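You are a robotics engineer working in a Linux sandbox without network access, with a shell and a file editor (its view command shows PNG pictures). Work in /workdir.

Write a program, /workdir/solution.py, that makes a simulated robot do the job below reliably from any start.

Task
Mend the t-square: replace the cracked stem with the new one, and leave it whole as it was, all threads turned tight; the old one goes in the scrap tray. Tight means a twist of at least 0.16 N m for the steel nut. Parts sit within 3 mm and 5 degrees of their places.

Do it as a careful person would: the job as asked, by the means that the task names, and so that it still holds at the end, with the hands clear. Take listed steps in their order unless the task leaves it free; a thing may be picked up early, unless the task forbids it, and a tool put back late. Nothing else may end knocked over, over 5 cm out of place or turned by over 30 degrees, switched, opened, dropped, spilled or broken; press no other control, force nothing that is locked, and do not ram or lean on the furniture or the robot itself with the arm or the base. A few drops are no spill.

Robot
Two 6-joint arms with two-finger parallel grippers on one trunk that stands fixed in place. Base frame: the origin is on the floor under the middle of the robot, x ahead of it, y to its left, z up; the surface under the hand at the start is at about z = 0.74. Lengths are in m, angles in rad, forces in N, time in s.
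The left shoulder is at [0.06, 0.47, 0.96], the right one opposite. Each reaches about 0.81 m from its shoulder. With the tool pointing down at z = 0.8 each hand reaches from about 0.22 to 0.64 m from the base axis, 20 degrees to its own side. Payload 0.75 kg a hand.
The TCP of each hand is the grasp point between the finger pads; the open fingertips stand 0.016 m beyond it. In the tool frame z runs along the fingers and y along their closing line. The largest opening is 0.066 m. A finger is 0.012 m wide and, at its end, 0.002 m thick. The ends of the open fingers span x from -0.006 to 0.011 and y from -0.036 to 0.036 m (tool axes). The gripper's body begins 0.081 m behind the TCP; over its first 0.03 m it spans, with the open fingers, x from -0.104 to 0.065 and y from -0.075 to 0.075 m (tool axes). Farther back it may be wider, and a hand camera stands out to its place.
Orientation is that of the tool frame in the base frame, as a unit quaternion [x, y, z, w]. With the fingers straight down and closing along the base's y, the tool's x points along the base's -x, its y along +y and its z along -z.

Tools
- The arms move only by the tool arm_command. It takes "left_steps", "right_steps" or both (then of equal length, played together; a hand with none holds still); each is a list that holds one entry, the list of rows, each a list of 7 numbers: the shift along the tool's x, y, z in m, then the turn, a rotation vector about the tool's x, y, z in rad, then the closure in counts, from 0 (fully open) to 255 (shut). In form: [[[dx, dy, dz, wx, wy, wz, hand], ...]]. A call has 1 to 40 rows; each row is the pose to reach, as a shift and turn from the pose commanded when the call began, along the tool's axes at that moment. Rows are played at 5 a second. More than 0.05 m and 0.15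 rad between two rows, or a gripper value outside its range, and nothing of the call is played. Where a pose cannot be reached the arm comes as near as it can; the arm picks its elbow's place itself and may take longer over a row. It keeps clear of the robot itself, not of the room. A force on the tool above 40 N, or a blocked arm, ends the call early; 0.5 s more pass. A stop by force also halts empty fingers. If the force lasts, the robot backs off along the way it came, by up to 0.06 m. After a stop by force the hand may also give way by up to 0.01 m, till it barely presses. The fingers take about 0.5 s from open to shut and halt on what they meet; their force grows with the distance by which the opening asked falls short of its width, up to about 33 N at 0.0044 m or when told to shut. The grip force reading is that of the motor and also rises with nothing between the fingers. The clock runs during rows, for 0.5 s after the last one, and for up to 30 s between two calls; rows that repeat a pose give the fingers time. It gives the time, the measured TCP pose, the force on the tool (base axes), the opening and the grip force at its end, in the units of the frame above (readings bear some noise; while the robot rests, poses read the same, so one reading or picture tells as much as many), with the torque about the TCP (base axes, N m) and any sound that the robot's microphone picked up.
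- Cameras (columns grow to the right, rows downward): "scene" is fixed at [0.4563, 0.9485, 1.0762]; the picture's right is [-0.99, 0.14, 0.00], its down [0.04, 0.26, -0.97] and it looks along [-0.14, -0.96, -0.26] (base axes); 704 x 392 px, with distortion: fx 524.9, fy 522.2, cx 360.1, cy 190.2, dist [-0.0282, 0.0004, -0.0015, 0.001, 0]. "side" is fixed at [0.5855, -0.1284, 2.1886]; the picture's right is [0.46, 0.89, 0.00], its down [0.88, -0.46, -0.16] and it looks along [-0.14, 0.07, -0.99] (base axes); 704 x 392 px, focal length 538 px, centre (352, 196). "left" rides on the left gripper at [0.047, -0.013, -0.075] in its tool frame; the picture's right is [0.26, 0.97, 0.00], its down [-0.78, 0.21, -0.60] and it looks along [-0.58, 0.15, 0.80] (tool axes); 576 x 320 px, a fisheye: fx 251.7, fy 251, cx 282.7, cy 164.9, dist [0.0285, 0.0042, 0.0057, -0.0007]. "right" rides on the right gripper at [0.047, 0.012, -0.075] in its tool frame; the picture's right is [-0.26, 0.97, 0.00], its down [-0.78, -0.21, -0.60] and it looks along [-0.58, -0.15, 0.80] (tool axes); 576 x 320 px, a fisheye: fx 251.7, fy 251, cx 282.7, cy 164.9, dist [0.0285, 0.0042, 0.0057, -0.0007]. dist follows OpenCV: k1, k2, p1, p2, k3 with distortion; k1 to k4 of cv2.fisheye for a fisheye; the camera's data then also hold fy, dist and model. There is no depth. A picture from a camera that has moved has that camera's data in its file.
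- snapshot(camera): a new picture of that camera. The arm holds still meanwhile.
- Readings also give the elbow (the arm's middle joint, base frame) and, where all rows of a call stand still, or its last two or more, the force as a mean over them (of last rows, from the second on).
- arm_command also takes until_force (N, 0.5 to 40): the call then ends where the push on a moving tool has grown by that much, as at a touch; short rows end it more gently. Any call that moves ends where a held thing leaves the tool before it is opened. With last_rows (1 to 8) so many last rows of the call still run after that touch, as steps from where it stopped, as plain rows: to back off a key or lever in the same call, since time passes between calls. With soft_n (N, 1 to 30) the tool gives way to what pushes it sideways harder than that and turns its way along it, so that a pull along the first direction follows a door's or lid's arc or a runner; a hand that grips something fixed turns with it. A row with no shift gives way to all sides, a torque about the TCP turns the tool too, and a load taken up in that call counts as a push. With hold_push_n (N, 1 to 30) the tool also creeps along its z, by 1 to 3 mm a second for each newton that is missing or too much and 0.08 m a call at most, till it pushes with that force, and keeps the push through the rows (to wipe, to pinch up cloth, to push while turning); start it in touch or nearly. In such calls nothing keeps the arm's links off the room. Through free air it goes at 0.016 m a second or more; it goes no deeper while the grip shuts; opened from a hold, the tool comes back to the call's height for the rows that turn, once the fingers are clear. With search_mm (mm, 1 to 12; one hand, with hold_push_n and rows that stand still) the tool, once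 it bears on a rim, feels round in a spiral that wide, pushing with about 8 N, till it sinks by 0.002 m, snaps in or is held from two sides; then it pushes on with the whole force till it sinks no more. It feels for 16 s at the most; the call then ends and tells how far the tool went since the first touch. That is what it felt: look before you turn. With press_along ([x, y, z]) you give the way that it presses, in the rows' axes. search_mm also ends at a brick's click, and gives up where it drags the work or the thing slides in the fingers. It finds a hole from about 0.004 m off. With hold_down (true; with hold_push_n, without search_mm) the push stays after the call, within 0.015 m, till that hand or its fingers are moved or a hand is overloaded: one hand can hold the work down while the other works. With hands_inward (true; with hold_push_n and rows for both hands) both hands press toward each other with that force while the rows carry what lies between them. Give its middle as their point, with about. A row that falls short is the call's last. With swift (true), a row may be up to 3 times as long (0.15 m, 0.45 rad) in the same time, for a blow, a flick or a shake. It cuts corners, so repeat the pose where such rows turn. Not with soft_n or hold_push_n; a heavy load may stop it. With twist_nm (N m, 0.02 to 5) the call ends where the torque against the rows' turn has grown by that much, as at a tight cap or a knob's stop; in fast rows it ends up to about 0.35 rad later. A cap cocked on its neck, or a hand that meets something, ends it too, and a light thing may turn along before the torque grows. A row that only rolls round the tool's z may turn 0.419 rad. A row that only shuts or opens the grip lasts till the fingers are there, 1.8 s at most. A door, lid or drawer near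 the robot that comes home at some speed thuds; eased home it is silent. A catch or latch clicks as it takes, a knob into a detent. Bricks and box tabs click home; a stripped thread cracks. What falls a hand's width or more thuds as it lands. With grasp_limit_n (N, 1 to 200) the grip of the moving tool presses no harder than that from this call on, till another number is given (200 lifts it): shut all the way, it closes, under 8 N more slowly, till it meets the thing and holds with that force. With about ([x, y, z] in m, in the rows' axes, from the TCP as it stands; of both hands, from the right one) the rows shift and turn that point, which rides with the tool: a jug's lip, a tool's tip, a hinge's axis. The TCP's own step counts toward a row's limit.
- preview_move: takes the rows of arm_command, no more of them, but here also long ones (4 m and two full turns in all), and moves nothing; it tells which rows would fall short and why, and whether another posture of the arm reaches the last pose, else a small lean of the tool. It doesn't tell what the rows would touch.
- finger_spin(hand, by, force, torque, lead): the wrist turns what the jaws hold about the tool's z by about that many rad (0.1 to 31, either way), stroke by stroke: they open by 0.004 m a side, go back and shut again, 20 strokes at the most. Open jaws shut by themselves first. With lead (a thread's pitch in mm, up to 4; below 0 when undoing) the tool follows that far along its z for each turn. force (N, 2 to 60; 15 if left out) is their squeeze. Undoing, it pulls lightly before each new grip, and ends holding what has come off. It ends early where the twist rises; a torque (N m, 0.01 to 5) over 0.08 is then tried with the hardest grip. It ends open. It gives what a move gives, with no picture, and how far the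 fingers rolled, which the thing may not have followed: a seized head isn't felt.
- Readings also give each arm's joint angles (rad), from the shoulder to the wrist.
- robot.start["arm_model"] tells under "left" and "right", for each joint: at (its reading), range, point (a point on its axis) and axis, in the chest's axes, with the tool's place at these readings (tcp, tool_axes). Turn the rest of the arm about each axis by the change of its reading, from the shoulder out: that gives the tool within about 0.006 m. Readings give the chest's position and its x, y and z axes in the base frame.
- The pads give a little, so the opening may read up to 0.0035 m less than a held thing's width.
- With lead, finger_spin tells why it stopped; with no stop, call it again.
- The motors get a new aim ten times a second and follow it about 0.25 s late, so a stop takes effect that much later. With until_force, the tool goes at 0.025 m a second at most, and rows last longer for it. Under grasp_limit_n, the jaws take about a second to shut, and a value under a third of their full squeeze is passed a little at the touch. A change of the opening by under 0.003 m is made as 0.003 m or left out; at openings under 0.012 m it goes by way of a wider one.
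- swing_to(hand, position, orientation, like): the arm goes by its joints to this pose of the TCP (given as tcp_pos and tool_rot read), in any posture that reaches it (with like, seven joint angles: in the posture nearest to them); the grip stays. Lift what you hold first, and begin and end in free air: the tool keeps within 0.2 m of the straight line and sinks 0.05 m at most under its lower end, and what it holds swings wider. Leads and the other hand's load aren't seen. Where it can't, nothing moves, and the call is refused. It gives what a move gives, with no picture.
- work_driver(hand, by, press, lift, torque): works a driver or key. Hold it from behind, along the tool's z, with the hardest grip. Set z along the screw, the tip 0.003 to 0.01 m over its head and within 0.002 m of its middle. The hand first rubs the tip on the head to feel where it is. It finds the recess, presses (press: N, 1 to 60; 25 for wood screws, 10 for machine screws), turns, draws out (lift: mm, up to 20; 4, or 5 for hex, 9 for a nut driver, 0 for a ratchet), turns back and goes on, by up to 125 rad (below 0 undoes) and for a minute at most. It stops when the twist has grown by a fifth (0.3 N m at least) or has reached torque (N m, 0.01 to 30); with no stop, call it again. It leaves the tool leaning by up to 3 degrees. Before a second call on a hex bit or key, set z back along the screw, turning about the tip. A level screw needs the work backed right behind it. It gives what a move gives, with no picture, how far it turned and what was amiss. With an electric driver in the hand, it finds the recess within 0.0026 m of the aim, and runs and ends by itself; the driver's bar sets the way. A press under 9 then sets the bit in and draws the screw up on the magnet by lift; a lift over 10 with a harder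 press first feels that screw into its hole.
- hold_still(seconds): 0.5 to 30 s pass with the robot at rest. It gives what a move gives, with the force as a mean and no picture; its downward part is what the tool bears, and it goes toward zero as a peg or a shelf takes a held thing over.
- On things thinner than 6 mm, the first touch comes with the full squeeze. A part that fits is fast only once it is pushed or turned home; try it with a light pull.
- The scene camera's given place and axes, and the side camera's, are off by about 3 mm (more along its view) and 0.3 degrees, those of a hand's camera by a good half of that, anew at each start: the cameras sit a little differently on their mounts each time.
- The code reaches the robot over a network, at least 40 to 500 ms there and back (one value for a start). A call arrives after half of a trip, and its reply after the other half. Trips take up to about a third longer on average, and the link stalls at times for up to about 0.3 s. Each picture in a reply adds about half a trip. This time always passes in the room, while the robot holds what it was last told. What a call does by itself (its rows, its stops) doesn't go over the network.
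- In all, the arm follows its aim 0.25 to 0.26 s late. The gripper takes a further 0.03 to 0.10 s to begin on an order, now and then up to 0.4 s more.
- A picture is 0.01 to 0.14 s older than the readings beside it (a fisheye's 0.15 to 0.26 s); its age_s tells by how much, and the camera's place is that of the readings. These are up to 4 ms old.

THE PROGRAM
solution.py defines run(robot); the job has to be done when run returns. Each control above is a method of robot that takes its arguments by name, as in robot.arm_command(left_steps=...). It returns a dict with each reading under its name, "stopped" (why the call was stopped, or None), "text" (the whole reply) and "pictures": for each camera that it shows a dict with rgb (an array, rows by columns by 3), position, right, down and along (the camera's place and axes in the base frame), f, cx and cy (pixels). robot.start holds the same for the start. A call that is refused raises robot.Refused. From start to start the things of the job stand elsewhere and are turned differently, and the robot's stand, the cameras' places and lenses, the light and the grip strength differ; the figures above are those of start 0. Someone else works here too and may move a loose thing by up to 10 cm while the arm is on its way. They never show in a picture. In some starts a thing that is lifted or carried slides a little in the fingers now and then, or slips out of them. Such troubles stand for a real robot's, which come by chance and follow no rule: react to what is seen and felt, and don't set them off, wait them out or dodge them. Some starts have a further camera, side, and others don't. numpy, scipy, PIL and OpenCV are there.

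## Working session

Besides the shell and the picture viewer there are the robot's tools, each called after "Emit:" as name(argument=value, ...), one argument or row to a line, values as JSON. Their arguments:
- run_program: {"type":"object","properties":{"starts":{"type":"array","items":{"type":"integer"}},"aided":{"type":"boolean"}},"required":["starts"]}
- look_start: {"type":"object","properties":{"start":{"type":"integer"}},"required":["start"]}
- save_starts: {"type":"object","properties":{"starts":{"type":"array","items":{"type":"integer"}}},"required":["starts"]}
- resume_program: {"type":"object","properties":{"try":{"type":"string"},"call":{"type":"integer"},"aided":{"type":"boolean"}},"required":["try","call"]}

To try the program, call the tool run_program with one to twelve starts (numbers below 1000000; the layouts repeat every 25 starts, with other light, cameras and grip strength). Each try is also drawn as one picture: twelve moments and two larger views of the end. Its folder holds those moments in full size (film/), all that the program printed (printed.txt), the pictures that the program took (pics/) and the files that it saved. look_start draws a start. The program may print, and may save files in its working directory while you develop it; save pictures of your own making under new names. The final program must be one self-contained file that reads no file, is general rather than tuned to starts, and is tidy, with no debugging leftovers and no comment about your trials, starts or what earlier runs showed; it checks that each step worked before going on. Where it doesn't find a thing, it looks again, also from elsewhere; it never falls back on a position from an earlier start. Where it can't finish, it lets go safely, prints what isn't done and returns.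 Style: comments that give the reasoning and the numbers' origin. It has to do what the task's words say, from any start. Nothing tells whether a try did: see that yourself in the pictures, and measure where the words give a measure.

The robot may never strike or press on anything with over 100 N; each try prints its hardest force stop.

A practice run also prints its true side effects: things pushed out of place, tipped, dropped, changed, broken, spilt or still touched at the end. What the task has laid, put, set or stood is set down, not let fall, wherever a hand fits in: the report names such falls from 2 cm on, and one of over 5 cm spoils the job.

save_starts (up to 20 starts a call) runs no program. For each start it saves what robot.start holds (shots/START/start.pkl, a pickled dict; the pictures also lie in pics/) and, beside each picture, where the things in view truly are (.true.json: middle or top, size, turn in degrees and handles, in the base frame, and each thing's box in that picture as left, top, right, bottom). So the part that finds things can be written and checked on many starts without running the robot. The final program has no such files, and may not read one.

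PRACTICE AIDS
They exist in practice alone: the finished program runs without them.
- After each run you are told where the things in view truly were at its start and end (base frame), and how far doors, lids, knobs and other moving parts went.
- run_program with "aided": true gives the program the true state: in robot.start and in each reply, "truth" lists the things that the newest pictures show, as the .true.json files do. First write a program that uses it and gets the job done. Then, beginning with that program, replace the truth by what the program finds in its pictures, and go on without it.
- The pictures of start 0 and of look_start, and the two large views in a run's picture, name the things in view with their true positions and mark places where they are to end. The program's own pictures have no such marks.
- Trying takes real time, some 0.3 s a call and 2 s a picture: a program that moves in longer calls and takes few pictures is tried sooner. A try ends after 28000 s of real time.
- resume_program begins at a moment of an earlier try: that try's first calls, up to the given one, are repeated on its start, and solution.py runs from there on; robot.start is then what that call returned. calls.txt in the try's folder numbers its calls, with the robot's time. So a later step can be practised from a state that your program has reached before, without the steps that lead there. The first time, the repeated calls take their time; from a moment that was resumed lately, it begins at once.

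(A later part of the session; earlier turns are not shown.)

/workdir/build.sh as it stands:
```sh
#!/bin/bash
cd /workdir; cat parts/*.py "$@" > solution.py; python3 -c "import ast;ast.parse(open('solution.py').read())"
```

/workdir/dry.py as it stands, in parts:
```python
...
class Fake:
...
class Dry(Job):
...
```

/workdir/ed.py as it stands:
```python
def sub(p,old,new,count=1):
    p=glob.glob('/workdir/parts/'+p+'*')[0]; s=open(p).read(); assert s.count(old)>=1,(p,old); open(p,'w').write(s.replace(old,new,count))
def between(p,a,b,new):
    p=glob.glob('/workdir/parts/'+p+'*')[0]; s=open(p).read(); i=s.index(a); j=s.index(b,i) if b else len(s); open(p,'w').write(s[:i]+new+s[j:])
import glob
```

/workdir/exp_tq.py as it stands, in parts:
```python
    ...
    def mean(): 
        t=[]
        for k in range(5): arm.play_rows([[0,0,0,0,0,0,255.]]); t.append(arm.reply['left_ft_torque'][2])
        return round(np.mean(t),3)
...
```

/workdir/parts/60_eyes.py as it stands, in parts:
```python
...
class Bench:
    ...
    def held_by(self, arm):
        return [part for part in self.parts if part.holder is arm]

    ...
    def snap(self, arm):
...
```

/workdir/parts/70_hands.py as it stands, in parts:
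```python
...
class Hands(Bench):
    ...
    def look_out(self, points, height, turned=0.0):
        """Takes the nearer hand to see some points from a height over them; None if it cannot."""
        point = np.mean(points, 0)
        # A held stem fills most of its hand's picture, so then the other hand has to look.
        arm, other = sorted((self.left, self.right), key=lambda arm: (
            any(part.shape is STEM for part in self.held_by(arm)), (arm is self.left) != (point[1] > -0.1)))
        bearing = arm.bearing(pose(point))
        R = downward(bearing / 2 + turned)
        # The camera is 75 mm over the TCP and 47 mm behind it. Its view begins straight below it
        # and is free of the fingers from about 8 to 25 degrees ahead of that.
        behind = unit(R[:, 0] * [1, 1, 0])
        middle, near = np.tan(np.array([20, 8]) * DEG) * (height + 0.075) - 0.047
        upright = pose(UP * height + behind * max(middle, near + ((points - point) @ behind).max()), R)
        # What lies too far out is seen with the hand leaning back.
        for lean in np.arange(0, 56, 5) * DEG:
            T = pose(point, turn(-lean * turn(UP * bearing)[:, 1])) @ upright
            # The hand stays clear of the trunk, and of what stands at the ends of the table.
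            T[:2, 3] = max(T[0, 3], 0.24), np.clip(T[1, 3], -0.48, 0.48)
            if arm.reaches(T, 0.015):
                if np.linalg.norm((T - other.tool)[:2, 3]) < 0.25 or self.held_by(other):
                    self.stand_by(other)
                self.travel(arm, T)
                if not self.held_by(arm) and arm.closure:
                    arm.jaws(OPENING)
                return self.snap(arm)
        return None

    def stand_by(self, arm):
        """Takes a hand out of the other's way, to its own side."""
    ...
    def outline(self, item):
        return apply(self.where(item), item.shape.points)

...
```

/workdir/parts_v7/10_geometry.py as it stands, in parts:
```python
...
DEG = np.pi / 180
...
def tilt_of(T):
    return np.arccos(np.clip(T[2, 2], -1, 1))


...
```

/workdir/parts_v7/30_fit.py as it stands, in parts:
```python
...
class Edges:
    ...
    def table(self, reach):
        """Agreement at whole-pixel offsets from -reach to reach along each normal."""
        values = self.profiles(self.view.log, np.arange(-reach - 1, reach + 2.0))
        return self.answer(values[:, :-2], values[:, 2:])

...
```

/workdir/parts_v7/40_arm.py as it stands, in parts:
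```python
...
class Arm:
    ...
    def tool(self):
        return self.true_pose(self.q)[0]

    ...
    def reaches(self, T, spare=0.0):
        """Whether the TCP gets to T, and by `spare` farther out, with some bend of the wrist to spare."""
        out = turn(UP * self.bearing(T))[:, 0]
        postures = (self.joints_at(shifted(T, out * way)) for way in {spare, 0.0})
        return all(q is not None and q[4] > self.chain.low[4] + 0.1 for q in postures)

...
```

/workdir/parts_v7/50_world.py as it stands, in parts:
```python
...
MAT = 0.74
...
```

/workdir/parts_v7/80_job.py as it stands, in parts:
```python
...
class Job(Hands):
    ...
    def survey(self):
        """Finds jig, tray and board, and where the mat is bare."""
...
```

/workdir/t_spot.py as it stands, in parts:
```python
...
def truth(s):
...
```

```bash
cd /workdir && cat > /tmp/e.py <<'EOF'
from ed import *
sub('70','''            if arm.reaches(T, 0.015):
                if np.linalg''','''            if arm.reaches(T, 0.015) and np.sign(arm.chain.shoulder[1]) * T[1, 3] > -0.14:
                if np.linalg''')
sub('70','''            # The hand stays clear of the trunk, and of what stands at the ends of the table.
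''','''            # The hand stays clear of the trunk, of what stands at the table's ends and of the other's side.
''')
EOF
python3 /tmp/e.py; ./build.sh harness.py; cat > t_far.py <<'EOF'
from dry import *
for s in range(0,25,2):
    tr=truth(s)
    if len(tr)<3: tr={**truth(1),**tr}
    r=Fake(s); j=Dry(r,tr); j.survey(); out=[]
    for holder,things in ((j.left,(j.tray,j.jig)),(j.right,(j.board,))):
      j.old.holder=holder
      for th in things:
        for pts,h in (([[*j.outline(th).mean(0)[:2],MAT+.02]],.22),(j.outline(th),.19)):
            v=j.look_out(np.array(pts),h)
            out.append('-' if v is None else '%s%s %.0f'%(v.arm.side[0],np.round(v.arm.tool[:3,3]-[0,0,MAT],2),180-tilt_of(v.arm.tool)/DEG))
    print(s,*out,j.arcs)
EOF
python3 t_far.py
```

```text
0 - - r[0.32 0.02 0.23] 5 r[ 0.24 -0.03  0.21] 0 - - []
2 - - r[ 0.42 -0.02  0.22] 15 r[ 0.4  -0.01  0.2 ] 5 - - []
4 r[0.38 0.09 0.18] 30 r[0.3  0.08 0.15] 15 r[ 0.43 -0.06  0.23] 5 r[ 0.3  -0.11  0.21] 0 - - []
6 - - r[0.44 0.02 0.2 ] 25 r[0.39 0.02 0.18] 10 l[ 0.38 -0.11  0.17] 35 l[ 0.33 -0.12  0.14] 20 []
8 - - r[0.44 0.04 0.21] 20 r[0.42 0.04 0.17] 20 l[ 0.33 -0.13  0.18] 30 l[ 0.27 -0.12  0.14] 20 []
10 r[0.35 0.14 0.16] 40 r[0.28 0.14 0.13] 20 r[ 0.37 -0.03  0.23] 5 r[ 0.25 -0.08  0.21] 0 - - []
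12 - - r[0.43 0.03 0.21] 20 r[0.4  0.03 0.17] 15 l[ 0.34 -0.14  0.18] 30 l[ 0.28 -0.13  0.14] 20 []
14 - - r[0.47 0.02 0.2 ] 25 r[0.46 0.03 0.16] 20 l[ 0.41 -0.12  0.17] 35 l[ 0.36 -0.11  0.12] 25 []
16 r[0.39 0.14 0.17] 35 r[0.31 0.13 0.13] 20 r[0.36 0.   0.23] 5 r[ 0.26 -0.04  0.21] 0 - - []
18 r[0.39 0.13 0.14] 45 r[0.32 0.13 0.1 ] 30 r[ 0.37 -0.03  0.23] 5 r[ 0.32 -0.05  0.21] 0 - - []
20 r[0.36 0.14 0.17] 35 r[0.29 0.13 0.14] 20 r[ 0.42 -0.01  0.23] 10 r[ 0.36 -0.02  0.21] 0 - - []
22 r[0.36 0.12 0.17] 35 r[0.29 0.11 0.13] 20 r[ 0.34 -0.01  0.24] 0 r[ 0.25 -0.06  0.21] 0 - - []
24 r[0.37 0.1  0.2 ] 25 r[0.29 0.09 0.17] 10 r[ 0.41 -0.06  0.24] 0 r[ 0.25 -0.13  0.21] 0 - - []
```

```bash
cd /workdir && cat > /tmp/e.py <<'EOF'
from ed import *
sub('70','''                return self.snap(arm)
        return None
''','''                return self.snap(arm)
        # From the far side it takes a longer sight.
        return self.look_out(points, height + 0.06, turned) if self.held_by(other) and height < 0.35 else None
''')
EOF
python3 /tmp/e.py; ./build.sh harness.py; python3 t_far.py; ./build.sh harness.py moves.py
```

```text
0 r[0.32 0.14 0.19] 40 r[0.25 0.13 0.14] 30 r[0.32 0.02 0.23] 5 r[ 0.24 -0.03  0.21] 0 l[ 0.32 -0.13  0.21] 35 l[ 0.28 -0.13  0.16] 30 []
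2 r[0.33 0.13 0.25] 35 r[0.29 0.13 0.1 ] 40 r[ 0.42 -0.02  0.22] 15 r[ 0.4  -0.01  0.2 ] 5 l[ 0.35 -0.13  0.21] 35 l[ 0.31 -0.14  0.17] 25 []
4 r[0.38 0.09 0.18] 30 r[0.3  0.08 0.15] 15 r[ 0.43 -0.06  0.23] 5 r[ 0.3  -0.11  0.21] 0 l[ 0.27 -0.13  0.26] 40 l[ 0.24 -0.13  0.19] 40 []
6 r[0.38 0.13 0.17] 45 r[0.31 0.13 0.12] 35 r[0.45 0.02 0.2 ] 25 r[0.39 0.02 0.18] 10 l[ 0.38 -0.11  0.17] 35 l[ 0.33 -0.12  0.14] 20 []
8 r[0.29 0.13 0.22] 40 r[0.24 0.14 0.2 ] 30 r[0.44 0.04 0.21] 20 r[0.42 0.04 0.17] 20 l[ 0.33 -0.13  0.18] 30 l[ 0.27 -0.12  0.14] 20 []
10 r[0.35 0.14 0.16] 40 r[0.28 0.14 0.13] 20 r[ 0.37 -0.03  0.23] 5 r[ 0.25 -0.08  0.21] 0 l[ 0.3  -0.14  0.17] 45 l[ 0.26 -0.14  0.11] 40 []
12 r[0.3  0.14 0.17] 45 r[0.24 0.14 0.12] 35 r[0.43 0.03 0.21] 20 r[0.4  0.03 0.17] 15 l[ 0.34 -0.14  0.18] 30 l[ 0.28 -0.13  0.14] 20 []
14 r[0.36 0.14 0.2 ] 45 r[0.31 0.14 0.13] 40 r[0.47 0.02 0.2 ] 25 r[0.46 0.03 0.16] 20 l[ 0.41 -0.12  0.17] 35 l[ 0.36 -0.11  0.12] 25 []
16 r[0.39 0.14 0.17] 35 r[0.31 0.13 0.13] 20 r[0.36 0.   0.23] 5 r[ 0.26 -0.04  0.21] 0 l[ 0.37 -0.14  0.19] 40 l[ 0.33 -0.13  0.12] 40 []
18 r[0.39 0.13 0.14] 45 r[0.32 0.13 0.1 ] 30 r[ 0.37 -0.03  0.23] 5 r[ 0.32 -0.05  0.21] 0 l[ 0.34 -0.13  0.22] 40 l[ 0.3  -0.13  0.15] 40 []
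20 r[0.36 0.14 0.17] 35 r[0.29 0.13 0.14] 20 r[ 0.42 -0.01  0.23] 10 r[ 0.36 -0.02  0.21] 0 l[ 0.31 -0.13  0.21] 35 l[ 0.27 -0.13  0.16] 30 []
22 r[0.36 0.12 0.17] 35 r[0.29 0.11 0.13] 20 r[ 0.34 -0.01  0.24] 0 r[ 0.25 -0.06  0.21] 0 l[ 0.29 -0.13  0.17] 45 l[ 0.24 -0.14  0.11] 40 []
24 r[0.37 0.1  0.2 ] 25 r[0.29 0.09 0.17] 10 r[ 0.41 -0.06  0.24] 0 r[ 0.25 -0.13  0.21] 0 l[ 0.28 -0.14  0.2 ] 45 l[ 0.25 -0.14  0.13] 45 []
```

Emit:
run_program(
  starts=[0,2,5,8,11,19],
  aided=true,
)

```text
start 0: the program ran to its end; ended at 1270 s after 672 calls; force stops 0; side effects: none; picture: runs/037_start0/film.png
truly, at the start (base frame, m): setting jig middle [0.376, 0.007, 0.754], turned -95.0 degrees; walnut square head middle [0.389, 0.146, 0.772], turned -95.0 degrees; new stem middle [0.463, -0.309, 0.762], turned -171.0 degrees; clamp strip middle [0.389, 0.146, 0.777], turned -95.0 degrees; steel nut middle [0.357, 0.149, 0.787], turned -95.0 degrees; steel nut middle [0.42, 0.143, 0.787], turned -95.0 degrees; cracked stem middle [0.376, 0.013, 0.771], turned -95.0 degrees; scrap tray top [0.464, 0.329, 0.744], turned 10.0 degrees; scrap tray middle [0.464, 0.329, 0.755], turned 10.0 degrees; spare stem board middle [0.463, -0.309, 0.75], turned -171.0 degrees
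truly, at the end (base frame, m): setting jig middle [0.377, 0.006, 0.754], turned -95.0 degrees; walnut square head middle [0.39, 0.146, 0.772], turned -96.0 degrees; new stem middle [0.377, 0.013, 0.771], turned -96.0 degrees; clamp strip middle [0.39, 0.146, 0.777], turned -96.0 degrees; steel nut middle [0.358, 0.149, 0.787], turned 100.0 degrees; steel nut middle [0.422, 0.142, 0.787], turned -80.0 degrees; cracked stem middle [0.473, 0.33, 0.746], turned 10.0 degrees; scrap tray top [0.464, 0.329, 0.744], turned 10.0 degrees; spare stem board middle [0.463, -0.309, 0.75], turned -171.0 degrees; scrap tray middle [0.464, 0.329, 0.755], turned 10.0 degrees
setback: the setting jig is not where it was
setback: the cracked stem is not where it was
setback: the spare stem board is not where it was
setback: the setting jig is not where it was
setback: the left hand cannot get at the clamp strip
setback: the first nut is not where it was
setback: the second nut is not where it was
the t-square is mended

start 2: the program ran to its end; ended at 1630 s after 708 calls; force stops 0; side effects: none; picture: runs/037_start2/film.png
truly, at the start (base frame, m): setting jig middle [0.559, 0.004, 0.754], turned -46.0 degrees; walnut square head middle [0.461, 0.105, 0.772], turned -46.0 degrees; new stem middle [0.495, -0.304, 0.762], turned 169.0 degrees; clamp strip middle [0.461, 0.105, 0.777], turned -46.0 degrees; steel nut middle [0.438, 0.083, 0.787], turned -46.0 degrees; steel nut middle [0.485, 0.127, 0.787], turned -46.0 degrees; cracked stem middle [0.554, 0.009, 0.771], turned -46.0 degrees; scrap tray top [0.506, 0.337, 0.744], turned -7.0 degrees; scrap tray middle [0.506, 0.337, 0.755], turned -7.0 degrees; spare stem board middle [0.495, -0.304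, 0.75], turned 169.0 degrees
truly, at the end (base frame, m): setting jig middle [0.559, 0.004, 0.754], turned -46.0 degrees; walnut square head middle [0.462, 0.104, 0.772], turned -46.0 degrees; new stem middle [0.391, -0.006, 0.751], turned -62.0 degrees; clamp strip middle [0.462, 0.104, 0.777], turned -46.0 degrees; steel nut middle [0.439, 0.082, 0.787], turned -38.0 degrees; steel nut middle [0.485, 0.126, 0.787], turned -31.0 degrees; cracked stem middle [0.554, 0.008, 0.771], turned -46.0 degrees; scrap tray top [0.506, 0.337, 0.744], turned -7.0 degrees; spare stem board middle [0.495, -0.304, 0.75], turned 169.0 degrees; scrap tray middle [0.506, 0.337, 0.755], turned -7.0 degrees
setback: the setting jig is not where it was
setback: the scrap tray is not where it was
setback: the spare stem board is not where it was
setback: the left arm cannot reach [0.51 0.   0.82]
setback: there is no free place for the new stem
setback: the setting jig is not where it was
setback: the right hand cannot get at the new stem
setback: the left hand cannot get at the clamp strip
setback: the left hand cannot get at the first nut
setback: the first nut is not where it was
setback: the left hand cannot get at the second nut
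the t-square is mended

start 5: the program ran to its end; ended at 1207 s after 694 calls; force stops 0; side effects: none; picture: runs/037_start5/film.png
truly, at the start (base frame, m): setting jig middle [0.485, 0.037, 0.754], turned -88.0 degrees; walnut square head middle [0.481, 0.177, 0.772], turned -88.0 degrees; new stem middle [0.437, -0.256, 0.762], turned 170.0 degrees; clamp strip middle [0.481, 0.177, 0.777], turned -88.0 degrees; steel nut middle [0.449, 0.176, 0.787], turned -88.0 degrees; steel nut middle [0.513, 0.178, 0.787], turned -88.0 degrees; cracked stem middle [0.485, 0.043, 0.771], turned -88.0 degrees; scrap tray top [0.474, 0.308, 0.744], turned -1.0 degrees; scrap tray middle [0.474, 0.308, 0.755], turned -1.0 degrees; spare stem board middle [0.437, -0.256, 0.75], turned 170.0 degrees
truly, at the end (base frame, m): setting jig middle [0.485, 0.037, 0.754], turned -89.0 degrees; walnut square head middle [0.482, 0.177, 0.772], turned -89.0 degrees; new stem middle [0.485, 0.043, 0.771], turned -89.0 degrees; clamp strip middle [0.483, 0.176, 0.777], turned -89.0 degrees; steel nut middle [0.45, 0.176, 0.787], turned -92.0 degrees; steel nut middle [0.514, 0.177, 0.787], turned -90.0 degrees; cracked stem middle [0.48, 0.306, 0.746], turned -1.0 degrees; scrap tray top [0.474, 0.308, 0.744], turned -1.0 degrees; spare stem board middle [0.437, -0.256, 0.75], turned 170.0 degrees; scrap tray middle [0.474, 0.308, 0.755], turned -1.0 degrees
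setback: the setting jig is not where it was
setback: the scrap tray is not where it was
setback: the spare stem board is not where it was
setback: the setting jig is not where it was
setback: the left hand cannot get at the clamp strip
setback: the first nut is not where it was
setback: the second nut is not where it was
the t-square is mended

start 8: the program ran to its end; ended at 1159 s after 627 calls; force stops 0; side effects: none; picture: runs/037_start8/film.png
truly, at the start (base frame, m): setting jig middle [0.562, 0.061, 0.754], turned -65.0 degrees; walnut square head middle [0.503, 0.188, 0.772], turned -65.0 degrees; new stem middle [0.429, -0.25, 0.762], turned -175.0 degrees; clamp strip middle [0.503, 0.188, 0.777], turned -65.0 degrees; steel nut middle [0.474, 0.175, 0.787], turned -65.0 degrees; steel nut middle [0.532, 0.201, 0.787], turned -65.0 degrees; cracked stem middle [0.559, 0.066, 0.771], turned -65.0 degrees; scrap tray top [0.463, 0.363, 0.744], turned -4.0 degrees; spare stem board middle [0.429, -0.25, 0.75], turned -175.0 degrees; scrap tray middle [0.463, 0.363, 0.755], turned -4.0 degrees
truly, at the end (base frame, m): setting jig middle [0.563, 0.061, 0.754], turned -66.0 degrees; walnut square head middle [0.505, 0.188, 0.772], turned -66.0 degrees; new stem middle [0.56, 0.065, 0.771], turned -66.0 degrees; clamp strip middle [0.506, 0.188, 0.777], turned -66.0 degrees; steel nut middle [0.476, 0.175, 0.787], turned -62.0 degrees; steel nut middle [0.534, 0.201, 0.787], turned -57.0 degrees; cracked stem middle [0.467, 0.365, 0.746], turned -4.0 degrees; scrap tray top [0.463, 0.366, 0.744], turned -4.0 degrees; spare stem board middle [0.429, -0.25, 0.75], turned -175.0 degrees; scrap tray middle [0.463, 0.366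, 0.755], turned -4.0 degrees
setback: the scrap tray is not where it was
setback: the spare stem board is not where it was
setback: the setting jig is not where it was
setback: the clamp strip is not where it was
setback: the first nut is not where it was
setback: the left hand cannot get at the second nut
the t-square is mended

start 11: the program ran to its end; ended at 1570 s after 851 calls; force stops 0; side effects: none; picture: runs/037_start11/film.png
truly, at the start (base frame, m): setting jig middle [0.537, 0.007, 0.754], turned -83.0 degrees; walnut square head middle [0.521, 0.146, 0.772], turned -83.0 degrees; new stem middle [0.455, -0.302, 0.762], turned -174.0 degrees; clamp strip middle [0.521, 0.146, 0.777], turned -83.0 degrees; steel nut middle [0.489, 0.142, 0.787], turned -83.0 degrees; steel nut middle [0.553, 0.15, 0.787], turned -83.0 degrees; cracked stem middle [0.536, 0.013, 0.771], turned -83.0 degrees; scrap tray top [0.489, 0.32, 0.744], turned -2.0 degrees; spare stem board middle [0.455, -0.302, 0.75], turned -174.0 degrees; scrap tray middle [0.489, 0.32, 0.755], turned -2.0 degrees
truly, at the end (base frame, m): setting jig middle [0.537, 0.001, 0.754], turned -83.0 degrees; walnut square head middle [0.52, 0.141, 0.772], turned -83.0 degrees; new stem middle [0.536, 0.008, 0.771], turned -83.0 degrees; clamp strip middle [0.521, 0.14, 0.777], turned -83.0 degrees; steel nut middle [0.488, 0.137, 0.787], turned -66.0 degrees; steel nut middle [0.552, 0.144, 0.787], turned -46.0 degrees; cracked stem middle [0.523, 0.334, 0.746], turned -28.0 degrees; scrap tray top [0.519, 0.315, 0.744], turned -28.0 degrees; spare stem board middle [0.455, -0.302, 0.75], turned -174.0 degrees; scrap tray middle [0.519, 0.315, 0.755],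 turned -28.0 degrees
setback: the setting jig is not where it was
setback: the cracked stem is not where it was
setback: the spare stem board is not where it was
setback: the setting jig is not where it was
setback: the setting jig is not where it was
setback: the clamp strip is not where it was
setback: the first nut is not where it was
setback: the first nut is not where it was
setback: the first nut is not where it was
setback: the first nut is not where it was
setback: the second nut is not where it was
the t-square is mended

start 19: the program ran to its end; ended at 1156 s after 601 calls; force stops 0; side effects: none; picture: runs/037_start19/film.png
truly, at the start (base frame, m): setting jig middle [0.437, 0.035, 0.754], turned -93.0 degrees; walnut square head middle [0.445, 0.174, 0.772], turned -93.0 degrees; new stem middle [0.432, -0.262, 0.762], turned 166.0 degrees; clamp strip middle [0.445, 0.174, 0.777], turned -93.0 degrees; steel nut middle [0.413, 0.176, 0.787], turned -93.0 degrees; steel nut middle [0.477, 0.173, 0.787], turned -93.0 degrees; cracked stem middle [0.437, 0.041, 0.771], turned -93.0 degrees; scrap tray top [0.445, 0.312, 0.744], turned 0.0 degrees; scrap tray middle [0.445, 0.312, 0.755], turned 0.0 degrees; spare stem board middle [0.432, -0.262, 0.75], turned 166.0 degrees
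truly, at the end (base frame, m): setting jig middle [0.438, 0.034, 0.754], turned -93.0 degrees; walnut square head middle [0.447, 0.174, 0.772], turned -94.0 degrees; new stem middle [0.439, 0.04, 0.771], turned -94.0 degrees; clamp strip middle [0.447, 0.174, 0.777], turned -94.0 degrees; steel nut middle [0.415, 0.176, 0.787], turned -121.0 degrees; steel nut middle [0.479, 0.172, 0.787], turned -122.0 degrees; cracked stem middle [0.472, 0.313, 0.746], turned 1.0 degrees; scrap tray top [0.445, 0.312, 0.744], turned 0.0 degrees; spare stem board middle [0.432, -0.262, 0.75], turned 166.0 degrees; scrap tray middle [0.445, 0.312, 0.755], turned 0.0 degrees
setback: the setting jig is not where it was
setback: the left arm did not get there (stopped in row 4 (left hand): the held thing left the tool; the commanded pose is now the measured one)
setback: the spare stem board is not where it was
setback: the setting jig is not where it was
setback: the left hand cannot get at the clamp strip
setback: the left hand cannot get at the first nut
setback: the left hand cannot get at the second nut
the t-square is mended
```

```bash
cd /workdir; grep -nE "JOLT|SETBACK|checkpoint" runs/037_start2/notes.txt | cut -c1-150; awk '{n=substr($1,2,length($1)-2)+0; if(n>=245 && n<=345) print}' runs/037_start2/notes.txt | cut -c1-170 | head -90
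```

```text
33:[21] checkpoint s0
34:[21] JOLT setting jig 22 mm 327 deg, turn -15
36:[25] SETBACK the setting jig is not where it was
98:[134] checkpoint s1
149:[233] checkpoint s2
164:[252] checkpoint s3
172:[263] JOLT scrap tray 86 mm 66 deg, turn 9
176:[267] SETBACK the scrap tray is not where it was
196:[286] checkpoint s4
197:[288] JOLT spare stem board 66 mm 23 deg, turn -20
199:[291] SETBACK the spare stem board is not where it was
221:[326] JOLT setting jig 43 mm 302 deg, turn 20
222:[326] SETBACK the left arm cannot reach [0.51 0.   0.82]
223:[328] SETBACK there is no free place for the new stem
309:[378] SETBACK the setting jig is not where it was
319:[385] SETBACK the right hand cannot get at the new stem
404:[440] checkpoint s5
405:[440] JOLT clamp strip 93 mm 51 deg, turn -9
406:[440] SETBACK the left hand cannot get at the clamp strip
442:[472] checkpoint s6
443:[472] JOLT first nut 47 mm 321 deg, turn 10
444:[472] SETBACK the left hand cannot get at the first nut
461:[485] SETBACK the first nut is not where it was
541:[598] checkpoint s7
542:[598] JOLT second nut 51 mm 349 deg, turn -12
543:[598] SETBACK the left hand cannot get at the second nut
622:[704] checkpoint s8
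[246] look scrap tray 0.95 e0.88 29/33  [-1.77  0.17  1.47] [ 0.22  0.07 -0.03] off [-0.31 -0.04 -0.69  2.19 -1.04  0.58]
[246] look setting jig 0.80 e0.73 99/128  [0.09 1.63 0.09] [-0.13  0.08 -0.  ] off [-0.49  0.07 -0.9   2.32 -0.83  0.51]
[248] look setting jig 0.70 e0.61 57/83  [-0.53 -0.28 -0.42] [-0.04 -0.06  0.04] off [-0.49  0.03 -0.72  2.4  -1.03  0.47]
[248] see clamp strip 0.89 0.88 0.10 e0.89 81 [ 0.05 -0.    0.49] [-0.71 -0.11  0.13]
[249] set down t=430.7 tcp [-0.6  2.2 20.3] tilt [-0.1 -0.9] j6 1.37 w 0.023 F [-4.9, 3.3, 8.3] Mz -0.01 g 30.0  
[252] look setting jig 0.67 e0.64 50/77  [-0.05  0.24  0.39] [-0.   -0.05  0.03] off [-0.53 -0.03 -0.71  2.41 -1.04  0.44]
[252] see clamp strip 0.95 0.93 0.04 e0.94 113 [-1.62 -0.42  1.06] [0.18 0.03 0.05]
[252] checkpoint s3
[255] look setting jig 0.92 e0.74 408/452  [ 2.   -0.92 -1.64] [-0.28 -0.02  0.16] off [-0.51  0.61 -1.63  2.68 -0.75  0.64]
[255] see cracked stem 0.94 0.94 0.06 e0.63 286 [ 0.77 -0.    0.12] [ 0.02  0.04 -0.  ]
[257] look setting jig 0.88 e0.78 119/137  [-0.13 -0.29  0.23] [ 0.01 -0.01 -0.1 ] off [-0.48  0.51 -1.49  2.67 -0.81  0.58]
[257] see cracked stem 0.93 0.93 0.07 e0.58 282 [ 0.07 -0.07  0.13] [ 0.01 -0.02 -0.03]
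[260] at cracked stem t=449.8 tcp [50.1  0.1 12.6] tilt [ 7.7 -0.3] j6 -0.09 w 0.0589 F [-4.3, 3.7, -1.0] Mz 0.0 g 0.1  
[263] look setting jig 0.86 e0.87 73/85  [-0.18  0.14  0.35] [0.04 0.04 0.03] off [-0.48  0.49 -1.52  2.62 -0.72  0.64]
[263] see cracked stem 0.93 0.93 0.07 e0.67 270 [-0.34  0.09  0.58] [ 0.    0.07 -0.14]
[263] JOLT scrap tray 86 mm 66 deg, turn 9
[265] look scrap tray 0.17 e0.53 7/45  [0. 0. 0.] [0. 0. 0.] off [-0.48  0.49 -1.52  2.62 -0.72  0.64]
[265] see cracked stem 0.78 0.78 0.21 e0.62 226 [-0.29 -0.    0.15] [0.15 0.03 0.  ]
[267] look scrap tray 0.16 e0.44 8/55  [0. 0. 0.] [0. 0. 0.] off [-0.48  0.49 -1.52  2.62 -0.72  0.64]
[267] SETBACK the scrap tray is not where it was
[272] spot scrap tray [0.53 0.35] -8 0.92 0.97 95 117
[272] spot scrap tray [0.53 0.35] 172 0.93 0.97 96 118
[272] spot scrap tray [0.54 0.35] 12 0.79 0.74 85 93
[272] spot scrap tray [0.54 0.34] -168 0.78 0.63 88 92
[275] spot scrap tray [0.53 0.35] 172 0.83 0.70 114 154
[275] spot scrap tray [0.52 0.33] 180 0.86 0.79 116 174
[275] spot scrap tray [0.52 0.33] 0 0.85 0.78 115 171
[275] spot scrap tray [0.57 0.33] 180 0.63 0.64 82 97
[275] spot scrap tray [0.57 0.33] 0 0.64 0.72 87 119
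[276] look setting jig 0.65 e0.49 64/103  [-3.13  2.6  -1.1 ] [-0.35 -0.18 -0.19] off [-1.19  0.02 -0.72  3.04 -1.13 -0.36]
[276] see cracked stem 0.84 0.84 0.16 e0.66 243 [ 0.3  -0.02 -0.2 ] [-0.05  0.08  0.01]
[278] look scrap tray 1.00 e0.95 44/45  [  1.37 -10.19  -0.44] [-0.05  0.29 -0.23] off [-1.66 -0.12 -0.33  2.98 -1.67 -0.83]
[278] see cracked stem 0.83 0.82 0.17 e0.68 237 [-0.2  -0.01  0.33] [ 0.05  0.1  -0.  ]
[280] look scrap tray 1.00 e0.95 52/52  [ 0.94  0.41 -0.13] [-0.03 -0.01 -0.03] off [-1.64 -0.06 -0.39  2.93 -1.64 -0.79]
[280] see cracked stem 0.84 0.84 0.15 e0.75 243 [-0.02  0.   -0.04] [-0.12  0.    0.  ]
[282] look scrap tray 1.00 e0.96 63/62  [0.3  0.47 0.01] [ 0.03 -0.02 -0.16] off [-1.65 -0.07 -0.4   3.   -1.63 -0.84]
[282] see cracked stem 0.85 0.84 0.14 e0.71 245 [ 0.   -0.    0.01] [ 0.02  0.   -0.  ]
[286] look scrap tray 0.93 e0.98 76/83  [-3.05 -0.66 -0.21] [-0.15  0.04  0.42] off [-1.62 -0.01 -0.43  2.78 -1.66 -0.59]
[286] see cracked stem 0.86 0.86 0.14 e0.75 247 [ 3.5  -0.8  -0.29] [ 0.01 -0.33  0.32]
[286] checkpoint s4
[288] JOLT spare stem board 66 mm 23 deg, turn -20
[291] look spare stem board 0.11 e0.23 45/449  [0. 0. 0.] [0. 0. 0.] off [ 0.11  0.21 -0.42 -1.62  1.21  1.15]
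[291] SETBACK the spare stem board is not where it was
[295] spot spare stem board [ 0.63 -0.34] 168 0.79 0.73 239 295
[295] spot spare stem board [ 0.38 -0.29] -12 0.60 0.35 188 125
[295] spot spare stem board [ 0.68 -0.35] 168 0.80 0.74 243 301
[295] spot spare stem board [ 0.33 -0.27] -12 0.62 0.07 167 71
[297] spot spare stem board [ 0.68 -0.35] 168 0.83 0.75 418 531
[297] spot spare stem board [ 0.63 -0.34] 168 0.83 0.76 421 536
[297] spot spare stem board [ 0.37 -0.28] -12 0.59 0.29 313 180
[297] spot spare stem board [ 0.31 -0.27] -12 0.68 0.11 279 166
[297] spot spare stem board [ 0.58 -0.33] 168 0.83 0.76 421 536
[302] look spare stem board 0.84 e0.57 372/446  [ 1.05  4.77 -0.53] [-0.21 -0.46 -0.03] off [ 0.02  0.15 -0.34 -1.23  2.36  1.43]
[302] see new stem 0.84 0.84 0.16 e0.58 301 [0.36 0.01 0.17] [ 0.04 -0.03 -0.01]
[304] look spare stem board 0.76 e0.66 69/90  [1.28 0.26 0.76] [-0.05 -0.12  0.03] off [ 0.12 -0.58  0.83 -1.58  1.88  1.6 ]
[304] see new stem 0.78 0.77 0.22 e0.40 249 [1.   0.03 0.54] [ 0.04  0.05 -0.02]
[308] at new stem t=558.8 tcp [252.5  -0.1  14.6] tilt [-19.1  -0.2] j6 1.49 w 0.0591 F [-1.2, 0.3, 0.0] Mz 0.05 g 0.1  
[311] see new stem 0.73 0.72 0.27 e0.34 223 [ 0.11 -0.64  3.3 ] [-0.33  0.83  0.16]
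[313] see new stem 0.62 0.62 0.38 e0.38 189 [-0.04  0.04 -2.84] [ 1.19 -0.69  0.01]
[315] see new stem 0.85 0.83 0.15 e0.69 263 [-5.34 14.26  1.17] [ 0.66 -0.01  0.55]
[317] see new stem 0.84 0.83 0.14 e0.67 257 [-0.46 -0.34  0.26] [-0.18  0.06  0.05]
[319] see new stem 0.86 0.84 0.13 e0.74 267 [0.   0.35 0.43] [ 0.04 -0.04 -0.07]
[326] look setting jig 0.90 e0.76 70/87  [ 0.97 -6.26 -0.02] [-0.28  0.09 -0.16] off [-0.81  0.17 -0.76  3.   -1.44 -0.1 ]
[326] see new stem 0.88 0.87 0.11 e0.62 257 [-0.25 -0.   -0.8 ] [-0.27  0.14 -0.01]
[326] JOLT setting jig 43 mm 302 deg, turn 20
[326] SETBACK the left arm cannot reach [0.51 0.   0.82]
[328] SETBACK there is no free place for the new stem
[335] look setting jig 0.08 e0.08 28/370  [0. 0. 0.] [0. 0. 0.] off [-0.81  0.17 -0.76  3.   -1.44 -0.1 ]
[335] look scrap tray 0.54 e0.66 31/60  [ 0.38 -0.75  1.28] [-0.55  0.11  0.13] off [-0.65  0.35 -1.31  2.54 -0.74  0.18]
[335] look spare stem board 0.94 e0.89 30/24  [4.22 0.7  1.32] [ 0.17  0.02 -0.22] off [-0.5  -0.03 -0.89  2.66 -0.9  -0.01]
[335] spot new stem [-24.  75.  27.] yaw 43 tilt 3 0.28 0.27 w0.14 n68 ev-61 gap -2 11 m0 
[337] look setting jig 0.03 e0.04 11/346  [0. 0. 0.] [0. 0. 0.] off [-0.5  -0.03 -0.89  2.66 -0.9  -0.01]
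[337] look scrap tray 0.55 e0.92 32/57  [ 0.96  0.95 -0.23] [ 0.06 -0.04  0.1 ] off [-0.41 -0.03 -0.85  2.71 -0.95  0.24]
[337] look spare stem board 0.71 e0.48 51/72  [-0.34 -1.29  0.44] [ 0.09  0.01 -0.24] off [-0.48 -0.27 -0.48  2.8  -1.13  0.07]
[337] spot new stem [93. 54. 20.] yaw -54 tilt 1 0.15 0.15 w0.12 n49 ev-103 gap -10 3 m0 
[339] look setting jig 0.04 e0.04 13/307  [0. 0. 0.] [0. 0. 0.] off [-0.48 -0.27 -0.48  2.8  -1.13  0.07]
[339] look scrap tray 0.58 e0.67 29/50  [ 0.55 -0.63  0.41] [-0.18  0.04 -0.05] off [-0.43 -0.33 -0.47  2.63 -1.02  0.17]
[339] look spare stem board 0.79 e0.72 37/48  [-0.04 -0.14 -0.03] [ 0.01  0.02 -0.06] off [-0.43 -0.41 -0.32  2.64 -1.1   0.13]
[339] spot new stem [102.  56.  15.] yaw -52 tilt 3 0.12 0.12 w0.09 n37 ev-78 gap -13 -2 m0 
[341] look setting jig 0.03 e0.02 7/289  [0. 0. 0.] [0. 0. 0.] off [-0.43 -0.41 -0.32  2.64 -1.1   0.13]
[341] look scrap tray 0.72 e0.86 61/85  [-1.08  0.23  0.47] [-0.12  0.07 -0.08] off [-0.41 -0.23 -0.69  2.5  -0.89  0.08]
[341] look spare stem board 0.00 e0.00 0/5  [0. 0. 0.] [0. 0. 0.] off [-0.41 -0.23 -0.69  2.5  -0.89  0.08]
[341] spot new stem [85. 47. 29.] yaw -53 tilt 1 0.12 0.12 w0.09 n40 ev-87 gap -1 11 m0 
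[343] look setting jig 0.05 e0.04 17/365  [0. 0. 0.] [0. 0. 0.] off [-0.41 -0.23 -0.69  2.5  -0.89  0.08]
[343] look scrap tray 0.89 e0.90 84/93  [1.61 5.45 1.24] [-0.18 -0.13  0.16] off [-0.03  0.59 -2.26  2.49  0.09  0.59]
[343] look spare stem board 1.00 e0.93 23/22  [0. 0. 0.] [0. 0. 0.] off [-0.03  0.59 -2.26  2.49  0.09  0.59]
[343] spot new stem [-50. -67.  28.] yaw -69 tilt 3 0.76 0.74 w0.54 n210 ev216 gap -2 23 m76 BELIEVED
[345] look setting jig 0.03 e0.03 7/234  [0. 0. 0.] [0. 0. 0.] off [-0.03  0.59 -2.26  2.49  0.09  0.59]
[345] look scrap tray 0.98 e0.97 79/80  [ 0.49  0.74 -0.83] [ 0.04 -0.15  0.08] off [ 0.02  0.76 -2.4   2.63  0.12  0.74]
[345] look spare stem board 0.79 e0.74 59/63  [23.61 -2.97  4.18] [0.75 0.58 0.63] off [ 0.81 -2.88  3.3   2.69 -2.89  0.95]
```

View /workdir/runs/037_start2/film.png

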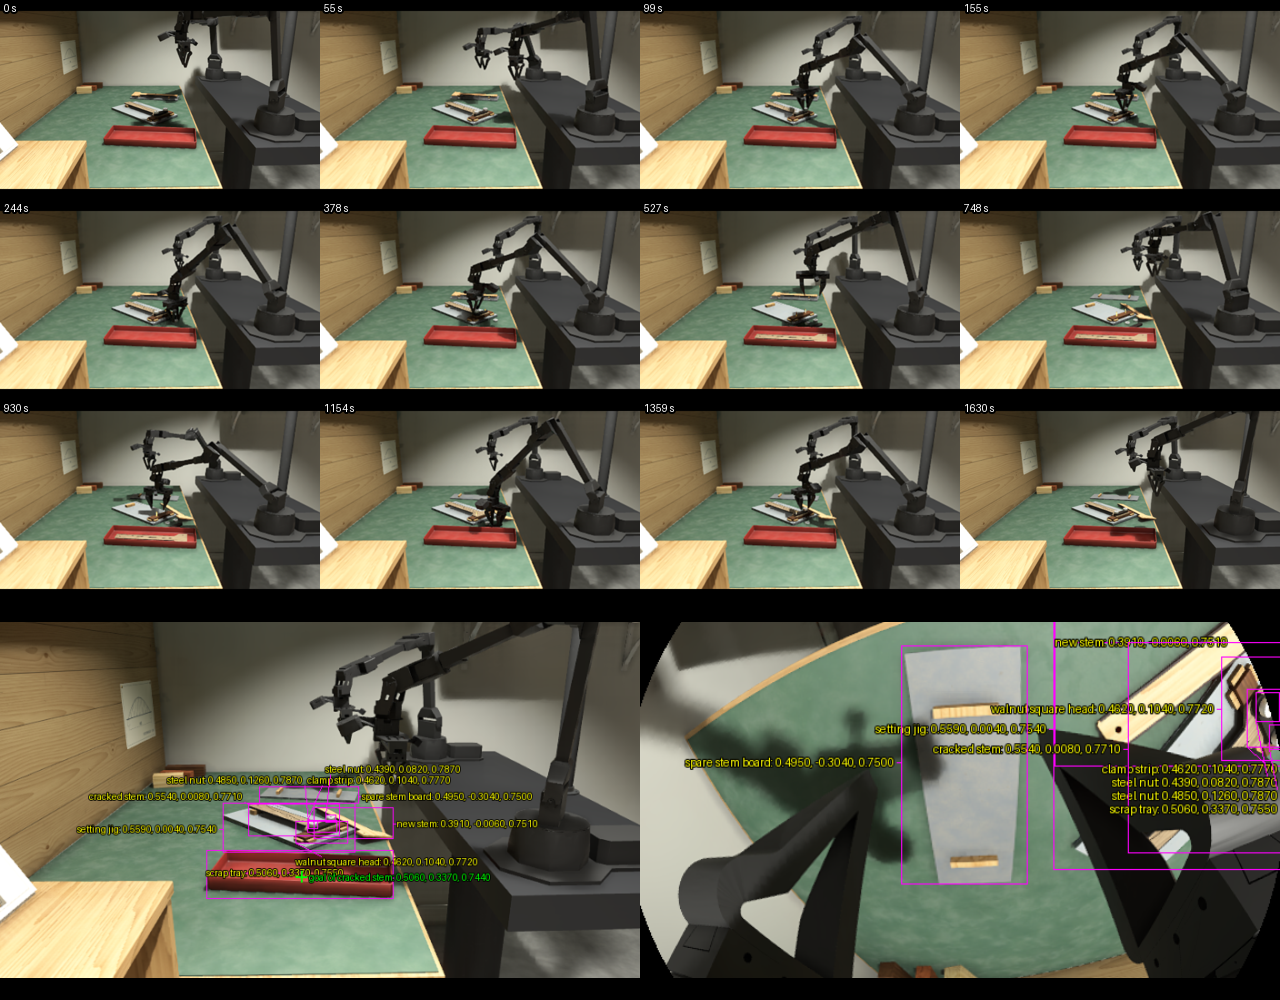

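```bash
cd /workdir && awk '{n=substr($1,2,length($1)-2)+0; if(n>=343 && n<=425) print}' runs/037_start2/notes.txt | grep -vE "look (spare|scrap)" | cut -c1-130 | head -100
```

```text
[343] look setting jig 0.05 e0.04 17/365  [0. 0. 0.] [0. 0. 0.] off [-0.41 -0.23 -0.69  2.5  -0.89  0.08]
[343] spot new stem [-50. -67.  28.] yaw -69 tilt 3 0.76 0.74 w0.54 n210 ev216 gap -2 23 m76 BELIEVED
[345] look setting jig 0.03 e0.03 7/234  [0. 0. 0.] [0. 0. 0.] off [-0.03  0.59 -2.26  2.49  0.09  0.59]
[345] spot new stem [-389.   37.   -9.] yaw -92 tilt 5 0.28 0.25 w0.14 n87 ev-52 gap -17 -14 m0 
[347] look setting jig 0.07 e0.07 15/239  [0. 0. 0.] [0. 0. 0.] off [ 0.81 -2.88  3.3   2.69 -2.89  0.95]
[347] spot new stem [-47. -64.  13.] yaw -68 tilt 14 0.91 0.90 w0.80 n276 ev351 gap -15 4 m220 BELIEVED
[349] look setting jig 0.09 e0.08 34/355  [0. 0. 0.] [0. 0. 0.] off [ 0.51  0.14 -1.21  2.32 -0.8   1.59]
[349] spot new stem [ 76. -27.   3.] yaw -54 tilt 3 0.41 0.41 w0.35 n24 ev6 gap -48 -21 m0 
[351] look setting jig 0.04 e0.03 14/379  [0. 0. 0.] [0. 0. 0.] off [ 0.15  1.55 -3.87  2.4   0.74  0.88]
[351] spot new stem [91. 41. 26.] yaw -58 tilt 2 0.12 0.12 w0.09 n39 ev-110 gap -2 7 m0 
[353] look setting jig 0.06 e0.03 21/375  [0. 0. 0.] [0. 0. 0.] off [ 0.2   1.31 -3.55  2.49  0.72  1.2 ]
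[353] spot new stem [-53. -63.  22.] yaw 111 tilt 9 0.54 0.54 w0.19 n168 ev70 gap -6 12 m0 
[355] look setting jig 0.14 e0.13 38/277  [0. 0. 0.] [0. 0. 0.] off [ 0.22  1.15 -3.29  2.48  0.69  1.14]
[355] spot new stem [92. 44. 30.] yaw -50 tilt 4 0.17 0.17 w0.11 n51 ev-58 gap 4 7 m0 
[357] look setting jig 0.04 e0.06 6/143  [0. 0. 0.] [0. 0. 0.] off [ 0.52  0.04 -1.91  2.44  0.59  1.58]
[357] spot new stem [97. 55. 19.] yaw -51 tilt 2 0.10 0.10 w0.08 n30 ev-89 gap -10 1 m0 
[359] look setting jig 0.11 e0.16 20/217  [0. 0. 0.] [0. 0. 0.] off [-0.92 -0.72  1.11 -1.7   1.39  0.5 ]
[359] spot new stem [138. -77.  16.] yaw 9 tilt 1 0.08 0.08 w0.07 n27 ev-166 gap -16 -2 m0 
[361] look setting jig 0.03 e0.04 2/69  [0. 0. 0.] [0. 0. 0.] off [ 0.18 -0.22 -0.8   2.51 -0.72  0.5 ]
[361] spot new stem [69. 26.  4.] yaw -70 tilt 1 0.15 0.15 w0.18 n7 ev-26 gap -26 -13 m0 
[363] look setting jig 0.07 e0.10 15/218  [0. 0. 0.] [0. 0. 0.] off [-1.03 -0.56  0.95 -1.23  1.24 -0.21]
[363] spot new stem [39. 56.  4.] yaw -74 tilt 0 0.16 0.16 w0.12 n20 ev-44 gap -26 -13 m0 
[365] look setting jig 0.00 e0.00 0/2  [0. 0. 0.] [0. 0. 0.] off [-0.3  -0.19 -0.97  2.24 -0.81  0.36]
[365] spot new stem [-97. 296.  12.] yaw -7 tilt 0 0.83 0.83 w0.82 n258 ev331 gap -0 0 m150 BELIEVED
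[367] look setting jig 0.00 e0.00 0/0  [0. 0. 0.] [0. 0. 0.] off [-0.54 -2.09  1.09  2.07 -1.31  0.34]
[367] spot new stem [-84. 291.  23.] yaw -8 tilt 4 0.69 0.69 w0.62 n144 ev153 gap 7 10 m16 BELIEVED
[369] look setting jig 0.18 e0.28 27/197  [0. 0. 0.] [0. 0. 0.] off [-0.27 -0.82 -0.07  1.99 -1.52  0.19]
[369] spot new stem [122.  84.   3.] yaw -47 tilt 8 0.59 0.59 w0.35 n89 ev60 gap -27 -15 m0 
[371] look setting jig 0.03 e0.04 2/61  [0. 0. 0.] [0. 0. 0.] off [-1.04  0.57 -1.96  2.48 -0.4   0.01]
[371] spot new stem [-50. 314.  11.] yaw 172 tilt 2 0.75 0.73 w0.50 n166 ev161 gap -22 -2 m57 BELIEVED
[373] look setting jig 0.00 e0.00 0/0  [0. 0. 0.] [0. 0. 0.] off [-0.92  0.76 -2.28  2.5  -0.22 -0.15]
[373] spot new stem [-35. 321.   6.] yaw -7 tilt 0 0.29 0.29 w0.14 n34 ev-43 gap -27 -7 m0 
[375] look setting jig 0.30 e0.41 35/126  [0. 0. 0.] [0. 0. 0.] off [-1.06  0.14 -1.19  2.69 -0.89 -0.18]
[375] spot new stem [-54. 314.  12.] yaw 173 tilt 1 0.74 0.74 w0.50 n196 ev191 gap -22 -1 m60 BELIEVED
[378] look setting jig 0.07 e0.07 19/283  [0. 0. 0.] [0. 0. 0.] off [-1.    0.11 -1.68  2.45 -0.18  0.23]
[378] SETBACK the setting jig is not where it was
[382] spot setting jig [0.47 0.1 ] -44 0.85 0.83 275 567
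[382] spot setting jig [0.43 0.04] -24 0.15 0.19 30 -99
[382] spot setting jig [ 0.7  -0.14] 132 0.31 0.13 78 -86
[382] spot setting jig [0.68 0.31] -24 0.11 0.08 21 -160
[384] spot setting jig [0.47 0.1 ] -44 0.77 0.73 248 453
[384] spot setting jig [0.47 0.1 ] -44 0.78 0.74 248 454
[384] spot setting jig [ 0.7  -0.14] 132 0.29 0.12 55 -77
[384] spot setting jig [0.45 0.06] -24 0.15 0.17 47 -179
[384] spot setting jig [ 0.66 -0.09] 132 0.36 0.39 69 22
[385] SETBACK the right hand cannot get at the new stem
[387] look setting jig 0.71 e0.76 92/133  [0.55 3.   1.76] [ 0.   -0.12 -0.15] off [-1.15  0.77 -2.27  2.64 -0.25  0.02]
[387] spot new stem [ 25. -69.   5.] yaw -128 tilt 0 0.00 0.00 w0.00 n0 ev0 gap -49 -25 m0 
[389] look setting jig 0.53 e0.97 28/52  [ 0.31 -0.25  0.39] [ 0.13 -0.11  0.18] off [-1.26  0.55 -1.85  2.73 -0.59 -0.16]
[389] spot new stem [330. 567.   6.] yaw -97 tilt 1 0.13 0.13 w0.14 n41 ev-108 gap 2 2 m0 
[391] look setting jig 0.61 e0.94 42/70  [ 0.13  0.39 -0.13] [0.03 0.06 0.04] off [-0.89  0.76 -2.19  2.46 -0.44  0.3 ]
[391] spot new stem [-417.  588.    9.] yaw 83 tilt 0 0.07 0.07 w0.05 n24 ev-173 gap 7 7 m0 
[393] look setting jig 0.63 e0.64 97/153  [-2.37 -0.71 -0.63] [ 0.09  0.03 -0.13] off [-1.12  0.44 -1.81  2.45 -0.37 -0.03]
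[393] spot new stem [  2. -78.  20.] yaw -136 tilt 4 0.17 0.17 w0.12 n14 ev-23 gap -31 -7 m0 
[395] look setting jig 0.68 e0.64 105/158  [-2.02  0.22 -0.47] [-0.06  0.04 -0.04] off [-1.33  0.22 -1.39  2.54 -0.48 -0.31]
[395] spot new stem [-82. 239.   1.] yaw -7 tilt 1 0.32 0.32 w0.26 n28 ev-1 gap -34 -12 m0 
[397] look setting jig 0.73 e0.72 134/182  [0.23 0.04 0.7 ] [-0.08 -0.16  0.01] off [-1.17  0.24 -1.41  2.6  -0.62 -0.16]
[397] spot new stem [-135.  195.    9.] yaw -7 tilt 0 0.77 0.77 w0.71 n194 ev205 gap -4 -3 m78 BELIEVED
[399] look setting jig 0.75 e0.55 38/48  [ 0.06 -1.05 -0.21] [-0.14  0.02 -0.05] off [-1.1   0.41 -1.47  2.82 -0.59 -0.15]
[399] spot new stem [-338.  139.   30.] yaw 124 tilt 1 0.12 0.12 w0.11 n21 ev-54 gap -3 18 m0 
[401] look setting jig 0.74 e0.79 168/233  [ 0.51  2.91 -0.81] [0.14 0.15 0.06] off [-1.02  0.6  -1.87  2.38 -0.4   0.2 ]
[401] spot new stem [-216.  617.   10.] yaw 180 tilt 1 0.28 0.28 w0.24 n48 ev-20 gap 7 7 m0 
[403] look setting jig 0.74 e0.80 70/97  [ 2.62 -2.28 -0.83] [-0.05 -0.34  0.06] off [-0.7   0.56 -1.84  2.53 -0.68  0.76]
[403] spot new stem [101. -12.   3.] yaw -72 tilt 8 0.00 0.00 w0.00 n0 ev0 gap -51 -27 m0 
[405] look setting jig 0.67 e0.82 56/81  [-0.52 -0.4  -0.14] [-0.02  0.06 -0.05] off [-0.69  1.09 -3.05  2.42  0.42  0.65]
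[405] spot new stem [120.  16.  17.] yaw -59 tilt 0 0.00 0.00 w0.01 n1 ev-113 gap -37 -13 m0 
[407] look setting jig 0.39 e0.77 17/44  [0. 0. 0.] [0. 0. 0.] off [-0.79  1.43 -3.65  2.49  0.87  0.49]
[407] spot new stem [-403.  570.    5.] yaw -105 tilt 0 0.23 0.23 w0.21 n91 ev-86 gap 2 3 m0 
[409] look setting jig 0.80 e0.84 81/102  [ 1.19 -1.12 -2.29] [ 0.1  -0.32  0.08] off [-0.7   1.25 -3.05  2.51  0.2   0.62]
[409] spot new stem [107.  -6.   4.] yaw -79 tilt 0 0.29 0.21 w0.34 n7 ev4 gap -49 -21 m0 
[411] look setting jig 0.80 e0.59 49/66  [-3.63  0.42 -3.39] [-0.    0.76  0.21] off [-0.68  1.27 -2.54  2.17  0.45  0.84]
[411] spot new stem [-146. -118.   -3.] yaw 90 tilt 1 0.24 0.24 w0.13 n85 ev-97 gap -7 -6 m0 
[413] look setting jig 0.00 e0.00 0/14  [0. 0. 0.] [0. 0. 0.] off [-0.85 -0.29 -0.76  2.28 -0.6   0.5 ]
[413] spot new stem [-140.  193.   13.] yaw -7 tilt 0 0.75 0.75 w0.75 n152 ev177 gap -1 -0 m48 BELIEVED
[416] look setting jig 0.00 e0.00 0/4  [0. 0. 0.] [0. 0. 0.] off [-1.27 -0.13 -0.97  2.18 -0.71 -0.04]
[416] see new stem 0.93 0.91 0.07 e0.81 248 [ 0.61  2.51 -2.41] [-0.06 -0.02  0.02]
[418] look setting jig 0.00 e0.00 0/0  [0. 0. 0.] [0. 0. 0.] off [-1.27 -0.13 -0.97  2.18 -0.71 -0.04]
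[418] see new stem 0.91 0.90 0.08 e0.83 244 [ 0.14 -0.11 -0.39] [ 0.11 -0.01 -0.04]
[420] at new stem t=1096.5 tcp [51.2 -0.8 19.9] tilt [7.9 0. ] j6 0.26 w 0.0591 F [-0.4, 0.0, -0.2] Mz 0.03 g 0.0  
[423] look setting jig 0.52 e0.52 13/25  [0. 0. 0.] [0. 0. 0.] off [-1.27 -0.13 -0.97  2.18 -0.71 -0.04]
[423] see new stem 0.82 0.81 0.18 e0.73 240 [-0.03 -0.21 -0.6 ] [ 0.36 -0.29  0.36]
[425] look setting jig 0.83 e0.92 67/71  [ 1.74 -7.2  -3.56] [-0.48  0.04  0.21] off [-0.69  0.65 -1.81  2.58 -0.58  0.68]
[425] see new stem 0.95 0.95 0.05 e0.69 281 [ 0.03 -0.02 -0.19] [ 0.   -0.01 -0.  ]
[425]    over studs [ 1.45 -6.46  8.03] [0.41 0.37 0.76] [-6.2, 5.0, 0.2]
```

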